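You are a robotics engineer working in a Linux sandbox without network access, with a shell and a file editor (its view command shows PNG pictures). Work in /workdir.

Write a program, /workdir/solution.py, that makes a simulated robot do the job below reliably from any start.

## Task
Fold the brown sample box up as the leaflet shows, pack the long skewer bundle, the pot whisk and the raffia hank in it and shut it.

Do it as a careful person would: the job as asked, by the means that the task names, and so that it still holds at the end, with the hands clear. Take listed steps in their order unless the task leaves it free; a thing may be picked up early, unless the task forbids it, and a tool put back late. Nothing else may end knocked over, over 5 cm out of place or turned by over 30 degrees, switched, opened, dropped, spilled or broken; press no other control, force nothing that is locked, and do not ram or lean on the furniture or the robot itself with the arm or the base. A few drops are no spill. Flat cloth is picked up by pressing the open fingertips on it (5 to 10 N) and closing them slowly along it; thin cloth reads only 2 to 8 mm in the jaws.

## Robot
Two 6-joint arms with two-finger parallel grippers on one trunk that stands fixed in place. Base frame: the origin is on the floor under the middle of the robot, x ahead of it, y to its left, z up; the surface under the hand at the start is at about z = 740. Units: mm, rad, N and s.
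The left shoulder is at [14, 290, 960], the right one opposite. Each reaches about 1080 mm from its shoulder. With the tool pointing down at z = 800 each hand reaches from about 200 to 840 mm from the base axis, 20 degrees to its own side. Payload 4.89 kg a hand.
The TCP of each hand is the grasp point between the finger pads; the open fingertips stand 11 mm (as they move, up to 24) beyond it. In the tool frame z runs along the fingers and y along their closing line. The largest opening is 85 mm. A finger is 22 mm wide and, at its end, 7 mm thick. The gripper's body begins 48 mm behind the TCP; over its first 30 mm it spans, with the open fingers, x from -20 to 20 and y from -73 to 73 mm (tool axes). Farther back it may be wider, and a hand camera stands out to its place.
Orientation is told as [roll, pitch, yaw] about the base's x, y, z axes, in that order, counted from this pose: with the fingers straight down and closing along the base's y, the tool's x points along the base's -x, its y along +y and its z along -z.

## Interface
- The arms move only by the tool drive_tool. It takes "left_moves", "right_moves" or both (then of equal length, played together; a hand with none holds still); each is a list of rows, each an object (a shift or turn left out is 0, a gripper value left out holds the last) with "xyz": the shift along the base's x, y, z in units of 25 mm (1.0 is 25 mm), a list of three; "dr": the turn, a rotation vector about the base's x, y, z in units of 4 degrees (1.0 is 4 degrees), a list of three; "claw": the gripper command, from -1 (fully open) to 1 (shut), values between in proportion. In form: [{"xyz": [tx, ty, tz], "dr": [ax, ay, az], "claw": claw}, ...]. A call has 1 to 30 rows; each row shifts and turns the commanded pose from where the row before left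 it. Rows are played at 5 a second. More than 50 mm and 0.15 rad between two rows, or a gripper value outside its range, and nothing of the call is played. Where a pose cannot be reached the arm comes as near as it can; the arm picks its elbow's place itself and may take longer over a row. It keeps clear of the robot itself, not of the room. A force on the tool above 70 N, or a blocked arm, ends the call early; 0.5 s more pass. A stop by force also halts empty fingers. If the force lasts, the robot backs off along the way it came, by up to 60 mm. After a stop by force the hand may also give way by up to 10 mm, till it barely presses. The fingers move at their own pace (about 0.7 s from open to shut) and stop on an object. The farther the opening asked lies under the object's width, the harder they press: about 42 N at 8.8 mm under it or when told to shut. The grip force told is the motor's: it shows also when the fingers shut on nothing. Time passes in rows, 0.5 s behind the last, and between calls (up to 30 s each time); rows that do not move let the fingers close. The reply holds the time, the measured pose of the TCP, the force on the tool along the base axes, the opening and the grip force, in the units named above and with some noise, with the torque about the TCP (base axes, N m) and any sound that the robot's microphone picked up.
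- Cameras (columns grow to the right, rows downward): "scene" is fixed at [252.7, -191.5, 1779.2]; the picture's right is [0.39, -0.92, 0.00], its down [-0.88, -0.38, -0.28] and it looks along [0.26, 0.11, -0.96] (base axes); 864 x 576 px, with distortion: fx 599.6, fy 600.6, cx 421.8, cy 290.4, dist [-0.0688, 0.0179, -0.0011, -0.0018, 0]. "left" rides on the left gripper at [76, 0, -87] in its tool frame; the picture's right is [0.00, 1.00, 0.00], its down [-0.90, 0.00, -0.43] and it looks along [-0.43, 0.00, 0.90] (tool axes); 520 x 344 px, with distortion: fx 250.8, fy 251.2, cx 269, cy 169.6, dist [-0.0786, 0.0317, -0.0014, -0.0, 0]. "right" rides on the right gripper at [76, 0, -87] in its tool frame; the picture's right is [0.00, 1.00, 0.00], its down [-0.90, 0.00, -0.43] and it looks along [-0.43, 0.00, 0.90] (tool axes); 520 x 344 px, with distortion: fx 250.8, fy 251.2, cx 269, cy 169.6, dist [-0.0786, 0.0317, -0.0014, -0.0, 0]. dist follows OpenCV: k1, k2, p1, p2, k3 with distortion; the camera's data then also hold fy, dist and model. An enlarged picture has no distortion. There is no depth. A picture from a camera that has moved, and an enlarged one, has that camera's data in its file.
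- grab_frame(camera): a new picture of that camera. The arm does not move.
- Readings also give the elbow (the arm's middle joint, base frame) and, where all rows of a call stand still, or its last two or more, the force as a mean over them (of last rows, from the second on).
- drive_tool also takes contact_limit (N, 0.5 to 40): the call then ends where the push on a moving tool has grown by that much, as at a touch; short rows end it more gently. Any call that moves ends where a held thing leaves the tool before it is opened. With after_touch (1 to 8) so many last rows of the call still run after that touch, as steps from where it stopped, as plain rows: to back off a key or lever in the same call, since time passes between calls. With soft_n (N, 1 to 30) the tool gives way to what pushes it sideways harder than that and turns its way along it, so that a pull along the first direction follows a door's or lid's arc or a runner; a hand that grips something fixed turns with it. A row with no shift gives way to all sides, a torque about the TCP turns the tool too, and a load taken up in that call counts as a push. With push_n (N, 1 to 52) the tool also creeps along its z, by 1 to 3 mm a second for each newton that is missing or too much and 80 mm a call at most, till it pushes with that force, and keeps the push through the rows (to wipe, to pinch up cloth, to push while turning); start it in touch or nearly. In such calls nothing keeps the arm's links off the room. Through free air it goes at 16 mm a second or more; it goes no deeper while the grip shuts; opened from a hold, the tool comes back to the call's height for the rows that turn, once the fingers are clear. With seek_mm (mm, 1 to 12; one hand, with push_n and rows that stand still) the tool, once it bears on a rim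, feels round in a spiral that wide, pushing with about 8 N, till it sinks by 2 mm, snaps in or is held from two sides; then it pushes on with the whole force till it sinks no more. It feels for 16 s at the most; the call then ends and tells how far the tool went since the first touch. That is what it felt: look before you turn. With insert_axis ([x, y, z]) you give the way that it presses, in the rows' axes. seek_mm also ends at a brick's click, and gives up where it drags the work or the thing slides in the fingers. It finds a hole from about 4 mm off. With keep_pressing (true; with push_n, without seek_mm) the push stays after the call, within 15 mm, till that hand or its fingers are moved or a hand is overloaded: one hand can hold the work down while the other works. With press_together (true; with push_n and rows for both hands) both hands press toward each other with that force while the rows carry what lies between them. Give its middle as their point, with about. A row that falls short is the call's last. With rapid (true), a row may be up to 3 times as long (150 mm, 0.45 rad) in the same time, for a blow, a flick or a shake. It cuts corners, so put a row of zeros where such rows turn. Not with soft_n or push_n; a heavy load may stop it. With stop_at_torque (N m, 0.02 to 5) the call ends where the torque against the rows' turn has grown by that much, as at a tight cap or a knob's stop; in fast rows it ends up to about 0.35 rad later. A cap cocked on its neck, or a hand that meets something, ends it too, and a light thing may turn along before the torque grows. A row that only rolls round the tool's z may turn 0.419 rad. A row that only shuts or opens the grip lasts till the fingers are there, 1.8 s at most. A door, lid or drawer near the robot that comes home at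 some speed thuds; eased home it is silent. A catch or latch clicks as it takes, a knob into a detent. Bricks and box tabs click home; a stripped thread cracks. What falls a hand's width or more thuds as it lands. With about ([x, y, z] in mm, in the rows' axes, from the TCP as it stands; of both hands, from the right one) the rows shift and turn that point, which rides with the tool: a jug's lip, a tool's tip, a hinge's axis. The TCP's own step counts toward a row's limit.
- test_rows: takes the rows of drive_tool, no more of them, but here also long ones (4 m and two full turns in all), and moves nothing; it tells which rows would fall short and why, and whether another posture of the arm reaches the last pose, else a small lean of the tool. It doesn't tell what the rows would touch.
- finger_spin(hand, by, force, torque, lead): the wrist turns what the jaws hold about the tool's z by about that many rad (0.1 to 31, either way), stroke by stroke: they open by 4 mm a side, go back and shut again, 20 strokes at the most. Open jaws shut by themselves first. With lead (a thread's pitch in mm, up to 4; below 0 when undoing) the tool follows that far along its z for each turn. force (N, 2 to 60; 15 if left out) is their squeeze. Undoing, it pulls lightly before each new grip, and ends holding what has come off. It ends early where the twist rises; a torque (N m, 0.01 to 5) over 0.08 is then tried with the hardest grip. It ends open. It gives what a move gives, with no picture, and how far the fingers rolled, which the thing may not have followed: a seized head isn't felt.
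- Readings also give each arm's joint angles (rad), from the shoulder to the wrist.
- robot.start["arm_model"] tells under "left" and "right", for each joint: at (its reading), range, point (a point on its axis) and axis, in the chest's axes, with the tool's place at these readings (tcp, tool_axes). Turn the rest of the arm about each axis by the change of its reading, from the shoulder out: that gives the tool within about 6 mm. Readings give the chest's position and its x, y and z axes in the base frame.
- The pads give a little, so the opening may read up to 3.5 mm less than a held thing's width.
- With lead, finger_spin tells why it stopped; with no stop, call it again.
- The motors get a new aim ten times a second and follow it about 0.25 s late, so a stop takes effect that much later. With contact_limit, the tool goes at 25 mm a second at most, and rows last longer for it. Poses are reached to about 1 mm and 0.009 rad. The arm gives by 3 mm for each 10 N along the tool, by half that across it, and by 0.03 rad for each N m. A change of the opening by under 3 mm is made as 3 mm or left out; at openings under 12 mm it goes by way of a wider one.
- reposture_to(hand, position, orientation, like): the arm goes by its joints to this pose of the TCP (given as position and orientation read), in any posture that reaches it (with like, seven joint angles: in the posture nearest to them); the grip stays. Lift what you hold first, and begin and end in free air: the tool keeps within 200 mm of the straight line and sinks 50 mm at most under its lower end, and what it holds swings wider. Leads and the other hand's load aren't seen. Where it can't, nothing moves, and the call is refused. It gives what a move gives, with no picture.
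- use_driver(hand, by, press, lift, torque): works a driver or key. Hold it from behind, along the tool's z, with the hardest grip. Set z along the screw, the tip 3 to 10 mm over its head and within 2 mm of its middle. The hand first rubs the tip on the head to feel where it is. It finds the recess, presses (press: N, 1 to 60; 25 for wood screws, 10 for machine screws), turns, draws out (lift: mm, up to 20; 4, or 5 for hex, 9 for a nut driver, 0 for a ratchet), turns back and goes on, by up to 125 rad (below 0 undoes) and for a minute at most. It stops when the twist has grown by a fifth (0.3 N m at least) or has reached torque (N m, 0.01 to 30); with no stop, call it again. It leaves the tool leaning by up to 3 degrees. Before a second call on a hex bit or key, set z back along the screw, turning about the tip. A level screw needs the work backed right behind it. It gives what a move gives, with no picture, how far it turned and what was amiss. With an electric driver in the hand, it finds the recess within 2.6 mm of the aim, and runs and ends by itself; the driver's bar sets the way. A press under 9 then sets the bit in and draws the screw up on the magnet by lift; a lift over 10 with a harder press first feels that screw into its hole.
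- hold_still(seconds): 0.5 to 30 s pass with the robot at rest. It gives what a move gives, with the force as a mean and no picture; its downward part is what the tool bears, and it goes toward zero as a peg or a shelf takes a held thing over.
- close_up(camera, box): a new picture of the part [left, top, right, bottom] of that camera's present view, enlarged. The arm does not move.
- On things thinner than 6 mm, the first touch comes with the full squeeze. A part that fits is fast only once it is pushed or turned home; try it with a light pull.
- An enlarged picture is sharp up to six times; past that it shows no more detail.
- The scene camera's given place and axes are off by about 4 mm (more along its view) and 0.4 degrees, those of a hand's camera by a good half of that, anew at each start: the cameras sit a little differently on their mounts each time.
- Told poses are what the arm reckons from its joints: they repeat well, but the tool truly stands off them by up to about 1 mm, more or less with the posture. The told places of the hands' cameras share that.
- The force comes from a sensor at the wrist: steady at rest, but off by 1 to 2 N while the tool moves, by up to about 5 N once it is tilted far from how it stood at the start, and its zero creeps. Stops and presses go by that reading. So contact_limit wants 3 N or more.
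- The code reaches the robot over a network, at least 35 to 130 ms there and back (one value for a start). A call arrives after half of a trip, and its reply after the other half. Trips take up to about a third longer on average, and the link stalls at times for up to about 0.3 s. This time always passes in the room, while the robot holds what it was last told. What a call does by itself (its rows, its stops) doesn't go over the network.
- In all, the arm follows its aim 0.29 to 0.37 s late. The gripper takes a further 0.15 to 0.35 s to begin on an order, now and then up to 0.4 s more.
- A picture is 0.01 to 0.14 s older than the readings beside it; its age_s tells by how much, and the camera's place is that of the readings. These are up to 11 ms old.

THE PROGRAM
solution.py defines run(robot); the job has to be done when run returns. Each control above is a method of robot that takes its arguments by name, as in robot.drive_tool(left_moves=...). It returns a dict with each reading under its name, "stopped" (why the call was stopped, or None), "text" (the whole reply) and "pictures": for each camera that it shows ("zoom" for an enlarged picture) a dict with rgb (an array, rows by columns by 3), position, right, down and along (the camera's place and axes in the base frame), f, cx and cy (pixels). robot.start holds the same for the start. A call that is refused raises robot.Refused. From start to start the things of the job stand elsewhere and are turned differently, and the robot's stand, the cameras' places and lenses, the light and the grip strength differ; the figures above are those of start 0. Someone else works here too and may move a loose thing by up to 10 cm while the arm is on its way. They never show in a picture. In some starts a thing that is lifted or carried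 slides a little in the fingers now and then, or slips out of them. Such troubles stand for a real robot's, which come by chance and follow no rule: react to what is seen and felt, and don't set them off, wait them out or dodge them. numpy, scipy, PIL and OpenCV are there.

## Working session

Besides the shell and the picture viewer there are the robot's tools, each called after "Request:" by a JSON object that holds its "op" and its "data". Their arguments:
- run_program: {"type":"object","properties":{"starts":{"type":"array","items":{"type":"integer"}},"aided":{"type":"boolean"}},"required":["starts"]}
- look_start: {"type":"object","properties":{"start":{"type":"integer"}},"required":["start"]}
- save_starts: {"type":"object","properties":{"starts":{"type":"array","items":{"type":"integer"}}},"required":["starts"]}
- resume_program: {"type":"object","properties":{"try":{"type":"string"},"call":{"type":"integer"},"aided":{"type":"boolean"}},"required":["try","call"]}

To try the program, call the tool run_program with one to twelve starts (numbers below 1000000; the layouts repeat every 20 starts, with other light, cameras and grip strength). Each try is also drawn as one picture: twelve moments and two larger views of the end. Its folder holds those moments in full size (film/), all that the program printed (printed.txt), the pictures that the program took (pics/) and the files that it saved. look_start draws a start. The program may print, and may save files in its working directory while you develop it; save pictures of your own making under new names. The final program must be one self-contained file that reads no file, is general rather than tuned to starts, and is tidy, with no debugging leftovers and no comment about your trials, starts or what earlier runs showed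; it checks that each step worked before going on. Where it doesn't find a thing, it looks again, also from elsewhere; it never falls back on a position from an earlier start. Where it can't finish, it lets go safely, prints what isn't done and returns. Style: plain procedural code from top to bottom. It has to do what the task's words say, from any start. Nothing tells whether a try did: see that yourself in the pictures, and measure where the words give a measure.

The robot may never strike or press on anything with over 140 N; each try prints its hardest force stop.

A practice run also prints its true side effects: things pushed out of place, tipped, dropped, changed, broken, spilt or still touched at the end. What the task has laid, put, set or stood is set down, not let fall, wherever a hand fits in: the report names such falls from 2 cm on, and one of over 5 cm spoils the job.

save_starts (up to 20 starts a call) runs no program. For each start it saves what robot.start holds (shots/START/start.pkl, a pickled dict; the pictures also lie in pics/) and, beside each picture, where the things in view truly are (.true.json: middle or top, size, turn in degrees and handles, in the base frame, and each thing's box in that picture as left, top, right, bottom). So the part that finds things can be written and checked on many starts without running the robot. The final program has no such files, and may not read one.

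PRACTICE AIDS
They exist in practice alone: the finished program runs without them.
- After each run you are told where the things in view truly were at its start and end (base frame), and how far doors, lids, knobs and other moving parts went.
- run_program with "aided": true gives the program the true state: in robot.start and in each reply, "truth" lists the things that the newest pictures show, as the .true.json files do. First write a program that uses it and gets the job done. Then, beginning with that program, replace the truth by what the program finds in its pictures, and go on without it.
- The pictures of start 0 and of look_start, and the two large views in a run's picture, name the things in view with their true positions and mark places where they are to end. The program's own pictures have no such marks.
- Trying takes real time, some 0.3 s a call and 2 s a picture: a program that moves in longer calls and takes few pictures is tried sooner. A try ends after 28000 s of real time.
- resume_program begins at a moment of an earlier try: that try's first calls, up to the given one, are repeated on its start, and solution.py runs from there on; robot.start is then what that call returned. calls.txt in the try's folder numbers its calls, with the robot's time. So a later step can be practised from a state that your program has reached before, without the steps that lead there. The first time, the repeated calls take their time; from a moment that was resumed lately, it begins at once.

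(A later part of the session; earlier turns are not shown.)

```bash
cd /workdir; ls; wc -l src/*.py
```

```text
build.py
dev
pics
runs
shots
solution.py
src
src_046
src_wings_first
start0
v
  248 src/a_core.py
  205 src/b_see.py
  149 src/c_stage.py
  324 src/d_fold.py
  216 src/e_pack.py
   65 src/f_run.py
 1207 total
```

```bash
cd /workdir; cat src/a_core.py src/f_run.py
```

```text
"""Fold the brown sample box, pack the three goods in it and shut it.

Lengths are in mm and angles in degrees. The box's own axes start on the table under the
middle of its base: u runs along its length, v toward the lid and z up.
A hand's pose is (place of the TCP, tool axes, opening).
"""
import math

import cv2
import numpy as np
from scipy.optimize import least_squares
from scipy.spatial.transform import Rotation

UP = np.array([0., 0., 1.])
TOOL_DOWN = np.diag([-1., 1., -1.])
SIDE = {'left': 1, 'right': -1}
OTHER = {'left': 'right', 'right': 'left'}
TABLE = 740.0
CARD = 3.0

# The flat blank. Each panel has its parent, a point on its crease, the way away from that
# crease, and its outline.
BASE = [(-111.5, -69), (111.5, -69), (111.5, 69), (-111.5, 69)]
PANELS = {
    'front wall': ('base', (0, -69), (0, -1), [(-113, -69), (113, -69), (113, -107.2), (-113, -107.2)]),
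    'wall top': ('front wall', (0, -107.2), (0, -1), [(-109, -107.2), (109, -107.2), (109, -113.7), (-109, -113.7)]),
    'inner wall': ('wall top', (0, -113.7), (0, -1), [(-109, -113.7), (109, -113.7), (106, -150.5), (-106, -150.5)]),
    'back wall': ('base', (0, 69), (0, 1), [(-113, 69), (113, 69), (113, 107.1), (-113, 107.1)]),
    'lid': ('back wall', (0, 107.1), (0, 1), [(-107, 107.1), (107, 107.1), (107, 235), (-107, 235)]),
    'flap': ('lid', (0, 235), (0, 1), [(-102, 235), (102, 235), (91, 265), (-91, 265)]),
}
END = {1: 'far', -1: 'near'}
for sign, end in END.items():
    for name, parent, crease, away, outline in (
            ('side', 'base', (111.5, 0), (1, 0), [(111.5, -66), (149.8, -66), (149.8, 66), (111.5, 66)]),
            ('front ear', end + ' side', (0, -65.8), (0, -1),
             [(114.3, -65.8), (147.8, -65.8), (147.8, -114.5), (114.3, -114.5)]),
            ('back ear', end + ' side', (0, 65.8), (0, 1),
             [(114.3, 65.8), (147.8, 65.8), (147.8, 91), (137.8, 111), (114.3, 111)]),
            ('wing', 'lid', (107, 0), (1, 0),
             [(107, 113), (113, 114), (120, 119.5), (127, 128.5), (137, 146), (137, 217), (107, 229)])):
        mirror = np.array([sign, 1])
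        PANELS[f'{end} {name}'] = (parent, crease * mirror, away * mirror, outline * mirror)
PIECES = [('base', BASE)] + [(name, panel[3]) for name, panel in PANELS.items()] + [
    ('inner wall', [(44 * sign, -150.5), (79 * sign, -150.5), (78 * sign, -153.3), (45 * sign, -153.3)])
    for sign in END]
SLABS = [(name, np.array([(u, v, z) for z in (0, CARD) for u, v in outline], float)) for name, outline in PIECES]

state = {}  # the robot, its last reply, the hands' commanded poses and what has been measured
box = {}    # the box's x, y and yaw, how far each panel is folded, and whether it lies rocked back on its lid


class Trouble(Exception):
    """A step could not be done."""


# ---------------------------------------------------------------- geometry

def unit(vector):
    return np.asarray(vector, float) / np.linalg.norm(vector)


def sin(angle):
    return math.sin(math.radians(angle))


def cos(angle):
    return math.cos(math.radians(angle))


def wrap(angle):
    return (angle + 180) % 360 - 180


def heading(vector):
    return math.degrees(math.atan2(vector[1], vector[0]))


def rot(axis, angle):
    return cv2.Rodrigues(unit(axis) * math.radians(angle))[0]


def along(u, v, z=0., pose=box):
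    """A direction in the box's axes, in the base frame."""
    return rot(UP, pose['yaw']) @ np.array([u, v, z], float)


def at(u, v, z, pose=box):
    """A point in the box's axes, in the base frame."""
    return np.array([pose['x'], pose['y'], TABLE]) + along(u, v, z, pose)


def panel_frames(pose):
    """The turn and shift that take each panel from the flat blank to where it is now."""
    def hinged(turn, shift, crease, away, angle):
        fold, crease = rot((away[1], -away[0], 0), angle), np.array([*crease, CARD / 2])
        return turn @ fold, shift + turn @ (crease - fold @ crease)

    tilt = pose['back wall'] if pose['on lid'] else 0
    frames = {'base': hinged(rot(UP, pose['yaw']), at(0, 0, 0, pose), (0, 69), (0, -1), tilt)}
    for name, (parent, crease, away, _) in PANELS.items():
        frames[name] = hinged(*frames[parent], crease, away, pose[name])
    return frames


def placed_slabs(pose):
    frames = panel_frames(pose)
    return [slab @ frames[name][0].T + frames[name][1] for name, slab in SLABS]


def upright(camera_heading):
    """Tool axes with the fingers down and the camera on that side of them."""
    return rot(UP, camera_heading - 180) @ TOOL_DOWN


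def orient(camera, lean=(0, 0), pose=box):
    """Tool axes from the camera's side and the lean of the tool's top, both in the box's axes."""
    axes = upright(heading(along(*camera, pose=pose)))
    lean = along(*lean, pose=pose)
    return rot(np.cross(UP, lean), np.linalg.norm(lean)) @ axes if lean.any() else axes


def finger_reach(opening):
    """How far the fingertips stand beyond the TCP."""
    return math.sqrt(57.5 ** 2 - (opening / 2 - 5.5) ** 2) - 33


def tip(point, axes, opening=0., x=0., y=0.):
    """The pose that puts the fingertips' middle, or the spot x, y from it in tool axes, at the point."""
    return point - axes @ np.array([x, y, finger_reach(opening)]), axes, opening


# ---------------------------------------------------------------- moving

def reading(hand, name):
    return np.array(state['reply'][f'{hand}_{name}'])


def measured(hand):
    axes = Rotation.from_euler('xyz', reading(hand, 'orientation')).as_matrix() @ TOOL_DOWN
    return reading(hand, 'position') + UP * state['rise'][hand], axes, state[hand][2]


def fingertips(hand):
    place, axes, opening = measured(hand)
    return place + axes[:, 2] * finger_reach(opening)


def pace(paths, step, turn):
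    """Cut the hands' paths, which have equally many poses, into rows that each hand plays in time."""
    now = {hand: state[hand] for hand in paths}
    rows = []
    for goals in zip(*paths.values()):
        legs = {hand: (goal[0] - now[hand][0], Rotation.from_matrix(goal[1] @ now[hand][1].T).as_rotvec(),
                       goal[2] - now[hand][2]) for hand, goal in zip(paths, goals)}
        count = max(1, *(math.ceil(max(np.linalg.norm(shift) / step, np.linalg.norm(spin) / math.radians(turn)) - 1e-6)
                         for shift, spin, _ in legs.values()))
        for _ in range(count):
            row = {}
            for hand, (shift, spin, widen) in legs.items():
                place, axes, opening = now[hand]
                now[hand] = (place + shift / count, cv2.Rodrigues(spin / count)[0] @ axes, opening + widen / count)
                row[hand] = ({'xyz': (shift / count / 25).tolist(), 'dr': (np.degrees(spin) / count / 4).tolist(),
                              'claw': float(np.clip(1 - now[hand][2] / 42.5, -1, 1))}, now[hand])
            rows.append(row)
    return rows


def drive(paths, step=45., turn=8.3, **options):
    """Play a list of poses for each hand named. Returns whether a touch ended it early."""
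    rows = pace(paths, step, turn)
    for first in range(0, len(rows), 30):
        batch = rows[first:first + 30]
        moves = {hand + '_moves': [row[hand][0] for row in batch] for hand in paths}
        reply = state['reply'] = state['robot'].drive_tool(**moves, **options)
        state['clicks'] += sum(line.count('click') for line in reply['text'].splitlines() if line.startswith('heard'))
        state.update({hand: batch[-1][hand][1] for hand in paths})
        state.update({hand: measured(hand) for hand in paths if f'{hand} hand out of reach' in reply['text']})
        if not reply['stopped']:
            continue
        state.update({hand: measured(hand) for hand in SIDE})
        if 'left the tool' in reply['stopped']:
            done = first + int(reply['stopped'].split('row ')[1].split()[0]) - 1
            rest = {hand: [row[hand][1] for row in rows[done:]] for hand in paths}
            return drive(rest, step * 1.01, turn * 1.01, **options)
        if 'contact_limit' in options:
            return True
        raise Trouble(reply['stopped'])
    return False


def move(hand, *poses, **options):
    return drive({hand: poses}, **options)


def shifted(hand, shift, opening=None):
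    place, axes, now = state[hand]
    return place + shift, axes, now if opening is None else opening


def wrist_heading(hand, axes):
    """The side that the camera is on, counted through the middle of the wrist's range."""
    middle = 185 - 30 * SIDE[hand]
    tilt = np.cross(axes[:, 2], -UP)
    if tilt.any():
        axes = rot(tilt, math.degrees(math.atan2(np.linalg.norm(tilt), -axes[2, 2]))) @ axes
    return middle + wrap(heading(axes[:, 0]) - middle)


def way_over(hand, goal, height=90):
    """The poses that take a hand up, across over the box with its fingertips at least that high, and to the goal."""
    place, axes, opening = state[hand]
    level = max(TABLE + height, np.vstack(placed_slabs(box))[:, 2].max() + 20) + finger_reach(0)
    start = place + UP * max(0, level - place[2])
    finish = goal[0] + UP * max(0, level - goal[0][2])
    first, last = wrist_heading(hand, axes), wrist_heading(hand, goal[1])
    half = upright((first + last) / 2) if abs(first - last) > 120 else \
        cv2.Rodrigues(cv2.Rodrigues(goal[1] @ axes.T)[0] / 2)[0] @ axes
    return [(start, axes, opening), ((start + finish) / 2, half, goal[2]), (finish, *goal[1:]), goal]


def arrived(hand, goal):
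    place, axes, _ = measured(hand)
    return np.linalg.norm(place - goal[0]) < 2.5 and np.linalg.norm(axes - goal[1]) < 0.04


def travel(goals, height=90):
    """Take each hand named over the work to a goal in free air."""
    for _ in range(2):
        drive({hand: way_over(hand, goal, height) for hand, goal in goals.items()})
        if all(arrived(hand, goal) for hand, goal in goals.items()):
            return
        state.update({hand: measured(hand) for hand in goals})
    raise Trouble('a hand cannot get to where it is needed')


def own_side(hand):
    """The camera's side, in the box's axes, that keeps it away from the other hand."""
    return 0, SIDE[hand]


def aside(hand):
    """A pose clear of the work, from which the hand's camera sees the box."""
    return tip(at(-10, 50 + 270 * SIDE[hand], 280), orient(own_side(hand)), 85.)


def height_of(hand):
    return fingertips(hand)[2] - TABLE


# ---------------------------------------------------------------- the job

STEPS = (
    ('lay the flat box square', lay_square),
    ('fold up the far side', fold_side, 1),
    ('fold up the near side', fold_side, -1),
    ('turn in the front ears', fold_ears, 'right', 'front'),
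    ('fold and lock the front wall', fold_front),
    ('turn in the back ears', fold_ears, 'left', 'back'),
    ('get under the lid', lift_edge),
    ('raise the back wall', raise_back),
    ('fold the far wing', fold_wing, 'left', 1),
    ('fold the near wing', fold_wing, 'right', -1),
    ('fold the flap', fold_flap),
    ('stand the box on its base', stand_up),
    ('pack the goods', pack),
    ('shut the lid', shut_lid),
)


def begin(robot):
    state.update(robot=robot, reply=robot.start, clicks=0, rise=dict.fromkeys(SIDE, 0.),
                 mount=dict.fromkeys(SIDE, np.zeros(6)), gain=dict.fromkeys(SIDE, 1.))
    box.update(dict.fromkeys([*PANELS, 'on lid', 'x', 'y', 'yaw'], 0.))
    for hand in SIDE:
        state[hand] = (None, None, min(85., float(reading(hand, 'opening'))))
        state[hand] = measured(hand)


def withdraw():
    """Set down and let go of whatever is held, and take both hands up out of the work."""
    for hand in SIDE:
        try:
            opening = float(reading(hand, 'opening'))
            if opening > 1.5 and reading(hand, 'finger_force') > 10:
                if opening > 12:
                    move(hand, shifted(hand, UP * (5 - height_of(hand))), step=4, contact_limit=6)
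                move(hand, *[shifted(hand, 0, min(85., opening + 10))] * 5)
            move(hand, shifted(hand, UP * max(30, 230 - height_of(hand))), step=12)
        except (Trouble, state['robot'].Refused) as trouble:
            print(f'The {hand} hand was stopped on its way up: {trouble}')
        state[hand] = measured(hand)


def attempt(what, step, *arguments):
    """Do a step, and begin it afresh if it goes wrong. Returns whether it is done."""
    for _ in range(3):
        try:
            step(*arguments)
            return True
        except (Trouble, state['robot'].Refused) as trouble:
            print(f'Could not {what}: {trouble}')
            withdraw()
    return False


def run(robot):
    begin(robot)
    for index, step in enumerate(STEPS):
        if not attempt(*step):
            print('Not done: ' + '; '.join(what for what, *_ in STEPS[index:]) + '.')
            return
    print('The box is folded, packed and shut.')
```

```bash
cd /workdir; cat src/b_see.py src/c_stage.py
```

```text
# ---------------------------------------------------------------- seeing the box

TABLE_COLOUR = np.array([86, 110, 138], np.float32)


def snap(camera):
    """A picture without distortion or colour cast, with its warmth: card is above 0 and the blue table below."""
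    picture = state['robot'].grab_frame(camera=camera)['pictures'][camera]
    lens = np.array([[picture['f'], 0, picture['cx']], [0, picture.get('fy', picture['f']), picture['cy']], [0, 0, 1]])
    rgb = cv2.undistort(picture['rgb'].astype(np.float32), lens, np.array(picture.get('dist', np.zeros(5))))
    table = rgb[..., 2] > 1.1 * rgb[..., 0] + 3
    if table.mean() > 0.1:
        state['gain'][camera] = TABLE_COLOUR / np.median(rgb[table], axis=0)
    rgb *= state['gain'][camera]
    red, _, blue = cv2.split(cv2.GaussianBlur(rgb, (0, 0), 0.7))
    warmth = (red - blue) / (red + blue + 20)
    return {'camera': camera, 'rgb': rgb, 'lens': lens, 'position': np.array(picture['position']),
            'axes': np.column_stack([picture['right'], picture['down'], picture['along']]),
            'warmth': warmth, 'excess': red - blue, 'card': (warmth > 0.11) * 1. - (warmth < -0.07)}


def project(view, points, mount=None):
    """Where points appear in a view. The mount is how the camera sits off its told place: shift and turn."""
    mount = state['mount'][view['camera']] if mount is None else mount
    seen = ((points - view['position']) @ view['axes'] - mount[:3]) @ cv2.Rodrigues(np.radians(mount[3:]))[0]
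    seen = seen @ view['lens'].T
    return seen[..., :2] / np.maximum(seen[..., 2:], 1)


def sample(image, pixels):
    if not pixels.size:
        return np.zeros(pixels.shape[:-1])
    pixels = pixels.astype(np.float32)
    return cv2.remap(image.astype(np.float32), pixels[..., 0], pixels[..., 1], cv2.INTER_LINEAR)


def from_above(view, image, xs, ys, height=0.):
    """An image of a view laid on a level grid, with rows along x and columns along y."""
    x, y = np.meshgrid(xs, ys, indexing='ij')
    return sample(image, project(view, np.dstack([x, y, np.full(x.shape, TABLE + height)])))


def paint(shapes, size):
    """A mask of the convex hulls of the shapes."""
    mask = np.zeros(size, np.uint8)
    for shape in shapes:
        cv2.fillConvexPoly(mask, cv2.convexHull(np.rint(np.clip(shape, -5000, 5000) * 16).astype(np.int32)), 1, shift=4)
    return mask


def agreement(views, pose):
    """How much card, less how much table, the views show where the box would be in that pose."""
    slabs = placed_slabs(pose)
    return sum(view['card'][paint([project(view, slab) for slab in slabs], view['card'].shape) > 0].sum()
               for view in views)


def outline_points(view, pose):
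    """Points on the box's outline in a view: their panels, places on the flat blank, pixels and outward normals."""
    shapes = [project(view, slab) for slab in placed_slabs(pose)]
    found = []
    for (name, slab), shape in zip(SLABS, shapes):
        hull = cv2.convexHull(shape.astype(np.float32), returnPoints=False).ravel()
        for a, b in zip(hull, np.roll(hull, -1)):
            edge = shape[b] - shape[a]
            count = min(int(np.linalg.norm(edge) / 4), 80)
            found += [(name, slab[a] + (slab[b] - slab[a]) * (i + 0.5) / count, unit((edge[1], -edge[0])))
                      for i in range(count)]
    names, points, normals = (np.array(column) for column in zip(*found))
    pixels = project(view, carry_points(names, points, pose))
    free = 1 - paint(shapes, view['card'].shape)
    keep = sample(free, pixels[:, None] + normals[:, None] * np.array([2., 3.5, 5])[:, None]).min(1) > 0.9
    return names[keep], points[keep], pixels[keep], normals[keep]


def carry_points(names, points, pose):
    placed = np.empty_like(points)
    for name, (turn, shift) in panel_frames(pose).items():
        placed[names == name] = points[names == name] @ turn.T + shift
    return placed


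def find_edges(view, pose, span):
    """Match the outline to the nearest change from card to table within span pixels of it."""
    names, points, pixels, normals = outline_points(view, pose)
    steps = np.arange(-span - 3, span + 3.1, 0.5)
    lines = pixels[:, None] + normals[:, None] * steps[:, None]
    warmth, excess = sample(view['warmth'], lines), sample(view['excess'], lines)
    inner, outer = warmth[:, :-12], warmth[:, 12:]
    drop = (excess[:, 4:-8] - excess[:, 8:-4]) * ((inner > 0.08) & (outer < -0.04))
    best = (drop * (1 - np.abs(steps[6:-6]) / (2 * span))).argmax(1)
    rows = np.arange(len(best))
    window = excess[rows[:, None], best[:, None] + np.arange(13)]
    share = (window - window[:, -1:]) / np.maximum(window[:, :1] - window[:, -1:], 1)
    offset = steps[best] + 0.5 * (np.clip(share, -0.2, 1.2).sum(1) - 0.5)
    keep = drop[rows, best] > 8
    return names[keep], points[keep], (pixels + normals * offset[:, None])[keep], normals[keep]


def misses(view, edges, pose, mount=None):
    names, points, pixels, normals = edges
    return ((project(view, carry_points(names, points, pose), mount) - pixels) * normals).sum(1)


def fit(views, pose, spans=(12, 6, 3), panels=(), camera=None):
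    """Fit the box's place, those panels' angles and that camera's mount to the outline in the views.

    Returns the pose and the share of its outline in view that matches.
    """
    keys = ['x', 'y', 'yaw', *panels]
    expected = np.array([pose[key] for key in keys] + [0.] * (6 if camera else 0))
    doubt = np.array([100, 100, 30] + [10] * len(panels) + ([4, 4, 4, 0.3, 0.3, 0.3] if camera else []))
    values = expected
    for span in spans:
        matches = [find_edges(view, pose, span) for view in views]

        def residuals(values):
            trial = dict(pose, **dict(zip(keys, values)))
            gaps = np.concatenate([misses(view, edges, trial, values[-6:] if camera else None)
                                   for view, edges in zip(views, matches)])
            softened = np.sign(gaps) * np.sqrt(np.log1p((gaps * 5 / span) ** 2))
            return np.concatenate([softened / 3, (values - expected) / doubt])

        values = least_squares(residuals, values, x_scale=doubt, ftol=1e-4).x
        pose = dict(pose, **dict(zip(keys, values)))
        if camera:
            state['mount'][camera] = values[-6:]
    right = wrong = 0
    for view in views:
        _, _, pixels, normals = outline_points(view, pose)
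        inner, outer = sample(view['warmth'], pixels[:, None] + normals[:, None] * np.array([[-2.5], [2.5]])).T
        right += ((inner > 0.08) & (outer < -0.04)).sum()
        wrong += ((inner < -0.07) | (outer > 0.11)).sum()
    return pose, right / max(80, right + wrong)


def search(views, pose, turn):
    """Where the box lies, turned by at most that much from the pose: the best match of the table that it would hide."""
    cell, half = 4, 72
    xs, ys = np.arange(-100, 1100, cell), np.arange(-650, 850, cell)
    card = np.clip(sum(from_above(view, view['card'], xs, ys, CARD) for view in views), -1, 1)
    eye = views[0]['position']
    best = (-np.inf, None)
    for yaw in pose['yaw'] + np.arange(-turn, turn, 3):
        rays = [slab - eye for slab in placed_slabs(dict(pose, yaw=yaw))]
        hidden = [eye + ray * (TABLE + CARD - eye[2]) / ray[:, 2:] - at(0, 0, 0, pose) for ray in rays]
        inside = paint([shape[:, 1::-1] / cell + half for shape in hidden], (2 * half + 1, 2 * half + 1))
        ring = cv2.dilate(inside, np.ones((9, 9), np.uint8)) - inside
        shape = (inside / inside.sum() - ring / ring.sum()).astype(np.float32)
        _, score, _, (column, row) = cv2.minMaxLoc(cv2.matchTemplate(card, shape, cv2.TM_CCORR))
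        if score > best[0]:
            best = (score, dict(pose, x=xs[row + half], y=ys[column + half], yaw=wrap(yaw)))
    return best[1]


def camera_at(place, camera_heading, opening=85.):
    """The upright pose that puts a hand's camera there."""
    axes = upright(camera_heading)
    return place - axes @ np.array([76, 0, -87]), axes, opening


def locate(views, guesses=({},)):
    """Bring the box up to date from the views, trying each guess at its angles. Returns whether it was found."""
    def settle(pose):
        for spans in ((12, 6), (6, 3, 3)):
            pose = max((dict(pose, **guess) for guess in guesses), key=lambda trial: agreement(views, trial))
            free = [name for name in PANELS if name in guesses[0] or (name == 'back wall' and pose['on lid'])]
            pose, share = fit(views, pose, spans, free)
        return share, pose

    share, pose = settle(box)
    if share < 0.9:
        share, pose = max((share, pose), settle(search(views, search(views, box, 60), 15)), key=lambda pair: pair[0])
    if share > 0.7:
        box.update(pose)
    return share > 0.7


def look(hand, v=0, guesses=({},), back=110):
    """Look at the part of the box around v from that far toward the hand's own side, and from elsewhere if need be."""
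    for u, height in ((0, 380), (-50, 460), (40, 520)):
        goal = camera_at(at(u, v + back * SIDE[hand], height), heading(along(0, back * SIDE[hand])))
        move(hand, *way_over(hand, goal))
        if locate([snap(hand)], guesses):
            return
    raise Trouble('the box cannot be made out')


def watch(hand, guesses=({},)):
    """Check on the box from where the hand is, and from elsewhere if it cannot be made out."""
    if not locate([snap(hand)]):
        look(hand, 0, guesses, 300)


def hover(hand, pose, guesses=({},)):
    """Take a hand to a pose that depends on where the box is, and follow up if the other hand sees it elsewhere."""
    for _ in range(3):
        goal = pose()
        travel({hand: goal, OTHER[hand]: aside(OTHER[hand])})
        watch(OTHER[hand], guesses)
        if np.linalg.norm(pose()[0] - goal[0]) < 10:
            return
    raise Trouble('the box does not lie still')


# ---------------------------------------------------------------- laying the blank square

PIVOT = (0, 56)  # the blank turns in the least room about this point
CELL = 4
MAP_X, MAP_Y = np.arange(100, 1000, CELL), np.arange(-600, 760, CELL)
# A shut fingertip's place in a corner of the blank's outline, and the way out of that corner.
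FRONT_CORNER, BACK_NOTCH = np.array([(121.5, -122), (9, -9)]), np.array([(136.8, 118.5), (17, 9)])
CAGES = [(FRONT_CORNER, BACK_NOTCH * (-1, 1)), (FRONT_CORNER * (-1, 1), BACK_NOTCH), (BACK_NOTCH, BACK_NOTCH * (-1, 1))]


def high_pose(hand):
    return camera_at(np.array([470, 100 + 340 * SIDE[hand], TABLE + 560]), 90 * SIDE[hand])


def survey():
    """Find the blank, and from its look on three sides of each hand work out how that hand's camera sits."""
    for _ in range(3):
        travel({hand: high_pose(hand) for hand in SIDE})
        views = {hand: [snap(hand)] for hand in SIDE}
        for hand, side in SIDE.items():
            for x, y, camera_heading in ((330, 100 + 60 * side, 180), (450, 100 - 110 * side, -90 * side)):
                travel({hand: camera_at(np.array([x, y, TABLE + 400]), camera_heading)})
                views[hand].append(snap(hand))
            travel({hand: high_pose(hand)})
        rough = search(views['left'] + views['right'], box, 180)
        fits = [fit(views[hand], rough, (12, 8, 5, 3, 3), camera=hand) for hand in SIDE]
        if min(share for _, share in fits) > 0.6:
            box.update(fits[0][0])
            return map_room(views['left'] + views['right'])
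    raise Trouble('the flat box cannot be found')


def map_room(views):
    """For each place on the table, how far it is to the nearest thing other than the blank.

    The open air between the table's front edge and the robot counts as free.
    """
    blue = sum(from_above(view, view['warmth'] < -0.11, MAP_X, MAP_Y) for view in views) > 0.5
    blank = paint([(slab[:, 1::-1] - (MAP_Y[0], MAP_X[0])) / CELL for slab in placed_slabs(box)], blue.shape)
    free = cv2.morphologyEx(blue | cv2.dilate(blank, np.ones((3, 3))), cv2.MORPH_CLOSE, np.ones((3, 3)))
    off_table = (free[:, np.abs(MAP_Y - 200) < 300].mean(1) < 0.65) & (MAP_X < 450)
    free[MAP_X < MAP_X[off_table].max(initial=0) + 24] = 1
    free[MAP_X < 175] = 0
    return cv2.distanceTransform(free, cv2.DIST_L2, 5) * CELL


def room_at(room, point):
    return room[np.abs(MAP_X - point[0]).argmin(), np.abs(MAP_Y - point[1]).argmin()]


def feel_table(hand):
    """Touch the blank, and from then on count that hand's heights from the table as felt."""
    axes = upright(180)
    travel({hand: tip(at(0, 0, 25), axes)})
    if not move(hand, tip(at(0, 0, -20), axes), step=2, contact_limit=4):
        raise Trouble('the table cannot be felt')
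    state['rise'][hand] += CARD - height_of(hand)
    state[hand] = measured(hand)
    travel({hand: high_pose(hand)})


def berth(spot, yaw):
    """The blank's pose with its pivot on the spot; when nearly square, no nearer than the arms can work."""
    offset = rot(UP, yaw) @ np.array([*PIVOT, 0])
    x = np.interp(abs(wrap(yaw)), (10, 35), (max(spot[0], 470), spot[0]))
    return dict(box, x=x - offset[0], y=spot[1] - offset[1], yaw=yaw)


def choose_cage(room):
    """The two corners that the hands can best get at, with their cameras' sides, and how far they can turn."""
    options = []
    for cage in CAGES:
        corners = dict(zip(SIDE, sorted(cage, key=lambda corner: -at(*corner[0], 0)[1])))
        line = heading(at(*corners['left'][0], 0) - at(*corners['right'][0], 0)) - 90
        turn = np.clip(wrap(-box['yaw']), -75 - line, 28 - line)
        clearance = min(room_at(room, at(*corner.sum(0), 0)) for corner in cage)
        if -84 < line < 33 and clearance > 20:
            sides = {hand: 1 if abs(wrap(box['yaw'] + turn / 2 - 185 + 30 * SIDE[hand])) < 90 else -1 for hand in SIDE}
            cost = abs(wrap(box['yaw'] + turn)) + 0.1 * abs(line + 25) - 0.2 * min(clearance, 60)
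            options.append((cost, corners, sides, turn))
    if not options:
        raise Trouble('there is no room for the fingers beside the flat box')
    return min(options, key=lambda option: option[0])[1:]


def skim(hand, point):
    """The point at a height where a fingertip pushes the card's edge. Near its foot an arm is too stiff to rub."""
    return point + UP * np.interp(np.hypot(point[0] - 60, point[1] - 420 * SIDE[hand]), (330, 380), (0.9, 0.1))


def turn_blank(room, spot):
    """Take the blank between two shut fingertips and turn it on the spot as far toward square as they can."""
    corners, sides, turn = choose_cage(room)

    def cage(out, z=0, pose=box):
        return {hand: tip(skim(hand, at(*(corner[0] + out * corner[1]), z, pose)), orient((sides[hand], 0), pose=pose))
                for hand, corner in corners.items()}

    def play(cages, **options):
        return drive({hand: [poses[hand] for poses in cages] for hand in SIDE}, **options)

    before = at(0, 0, 0)
    travel(cage(1, 200))
    if not locate([snap(hand) for hand in SIDE]) or np.linalg.norm(at(0, 0, 0) - before) > 10:
        return
    play([cage(1, 12)], step=30)
    if not play([cage(1)], step=2, contact_limit=25) and max(height_of(hand) for hand in SIDE) < 2:
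        stroke = [berth(spot, box['yaw'] + angle) for angle in np.linspace(0, turn, int(abs(turn) / 6) + 2)]
        cages = [cage(0)] + [cage(0, 0, pose) for pose in stroke] + [cage(0.5, 2, stroke[-1])]
        if not play(cages, step=4, turn=2.5, contact_limit=25):
            box.update(stroke[-1])
    drive({hand: [shifted(hand, UP * 15), shifted(hand, UP * 200)] for hand in SIDE})


def drag_blank(shift):
    """Press on the card that lies flat and slide it along. The fingertips slip on it by a sixth of their way."""
    start, axes = at(0, 180 * box['on lid'], 0) - shift / 10, upright(-90)
    travel({'right': tip(start + UP * 15, axes)})
    move('right', tip(start - UP * 3, axes), step=2.5, contact_limit=25)
    if height_of('right') > 1.5:
        move('right', shifted('right', shift * 1.18), step=10)
        box.update(x=box['x'] + shift[0], y=box['y'] + shift[1])
    move('right', shifted('right', UP * 20), step=6)


def lay_square():
    """Bring the blank to open table, with its length straight ahead and its lid to the left."""
    room = survey()
    for hand in SIDE:
        feel_table(hand)
    x, y = np.meshgrid(MAP_X, MAP_Y, indexing='ij')
    merit = np.minimum(room, 255) - 0.1 * np.hypot(x - 520, y - 206) - 1000 * ((x > 520) | (np.abs(y - 230) > 70))
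    spot = x.flat[merit.argmax()], y.flat[merit.argmax()]
    for _ in range(14):
        shift = at(*PIVOT, 0, berth(spot, box['yaw'])) - at(*PIVOT, 0)
        square = abs(wrap(box['yaw'])) < 3
        if np.linalg.norm(shift) > (10 if square else 30):
            drag_blank(shift)
        elif not square:
            turn_blank(room, spot)
        else:
            state['berth'] = at(0, 0, 0)
            return
        travel({hand: high_pose(hand) for hand in SIDE})
        if not locate([snap(hand) for hand in SIDE]):
            room = survey()
    raise Trouble('the flat box cannot be laid square')
```

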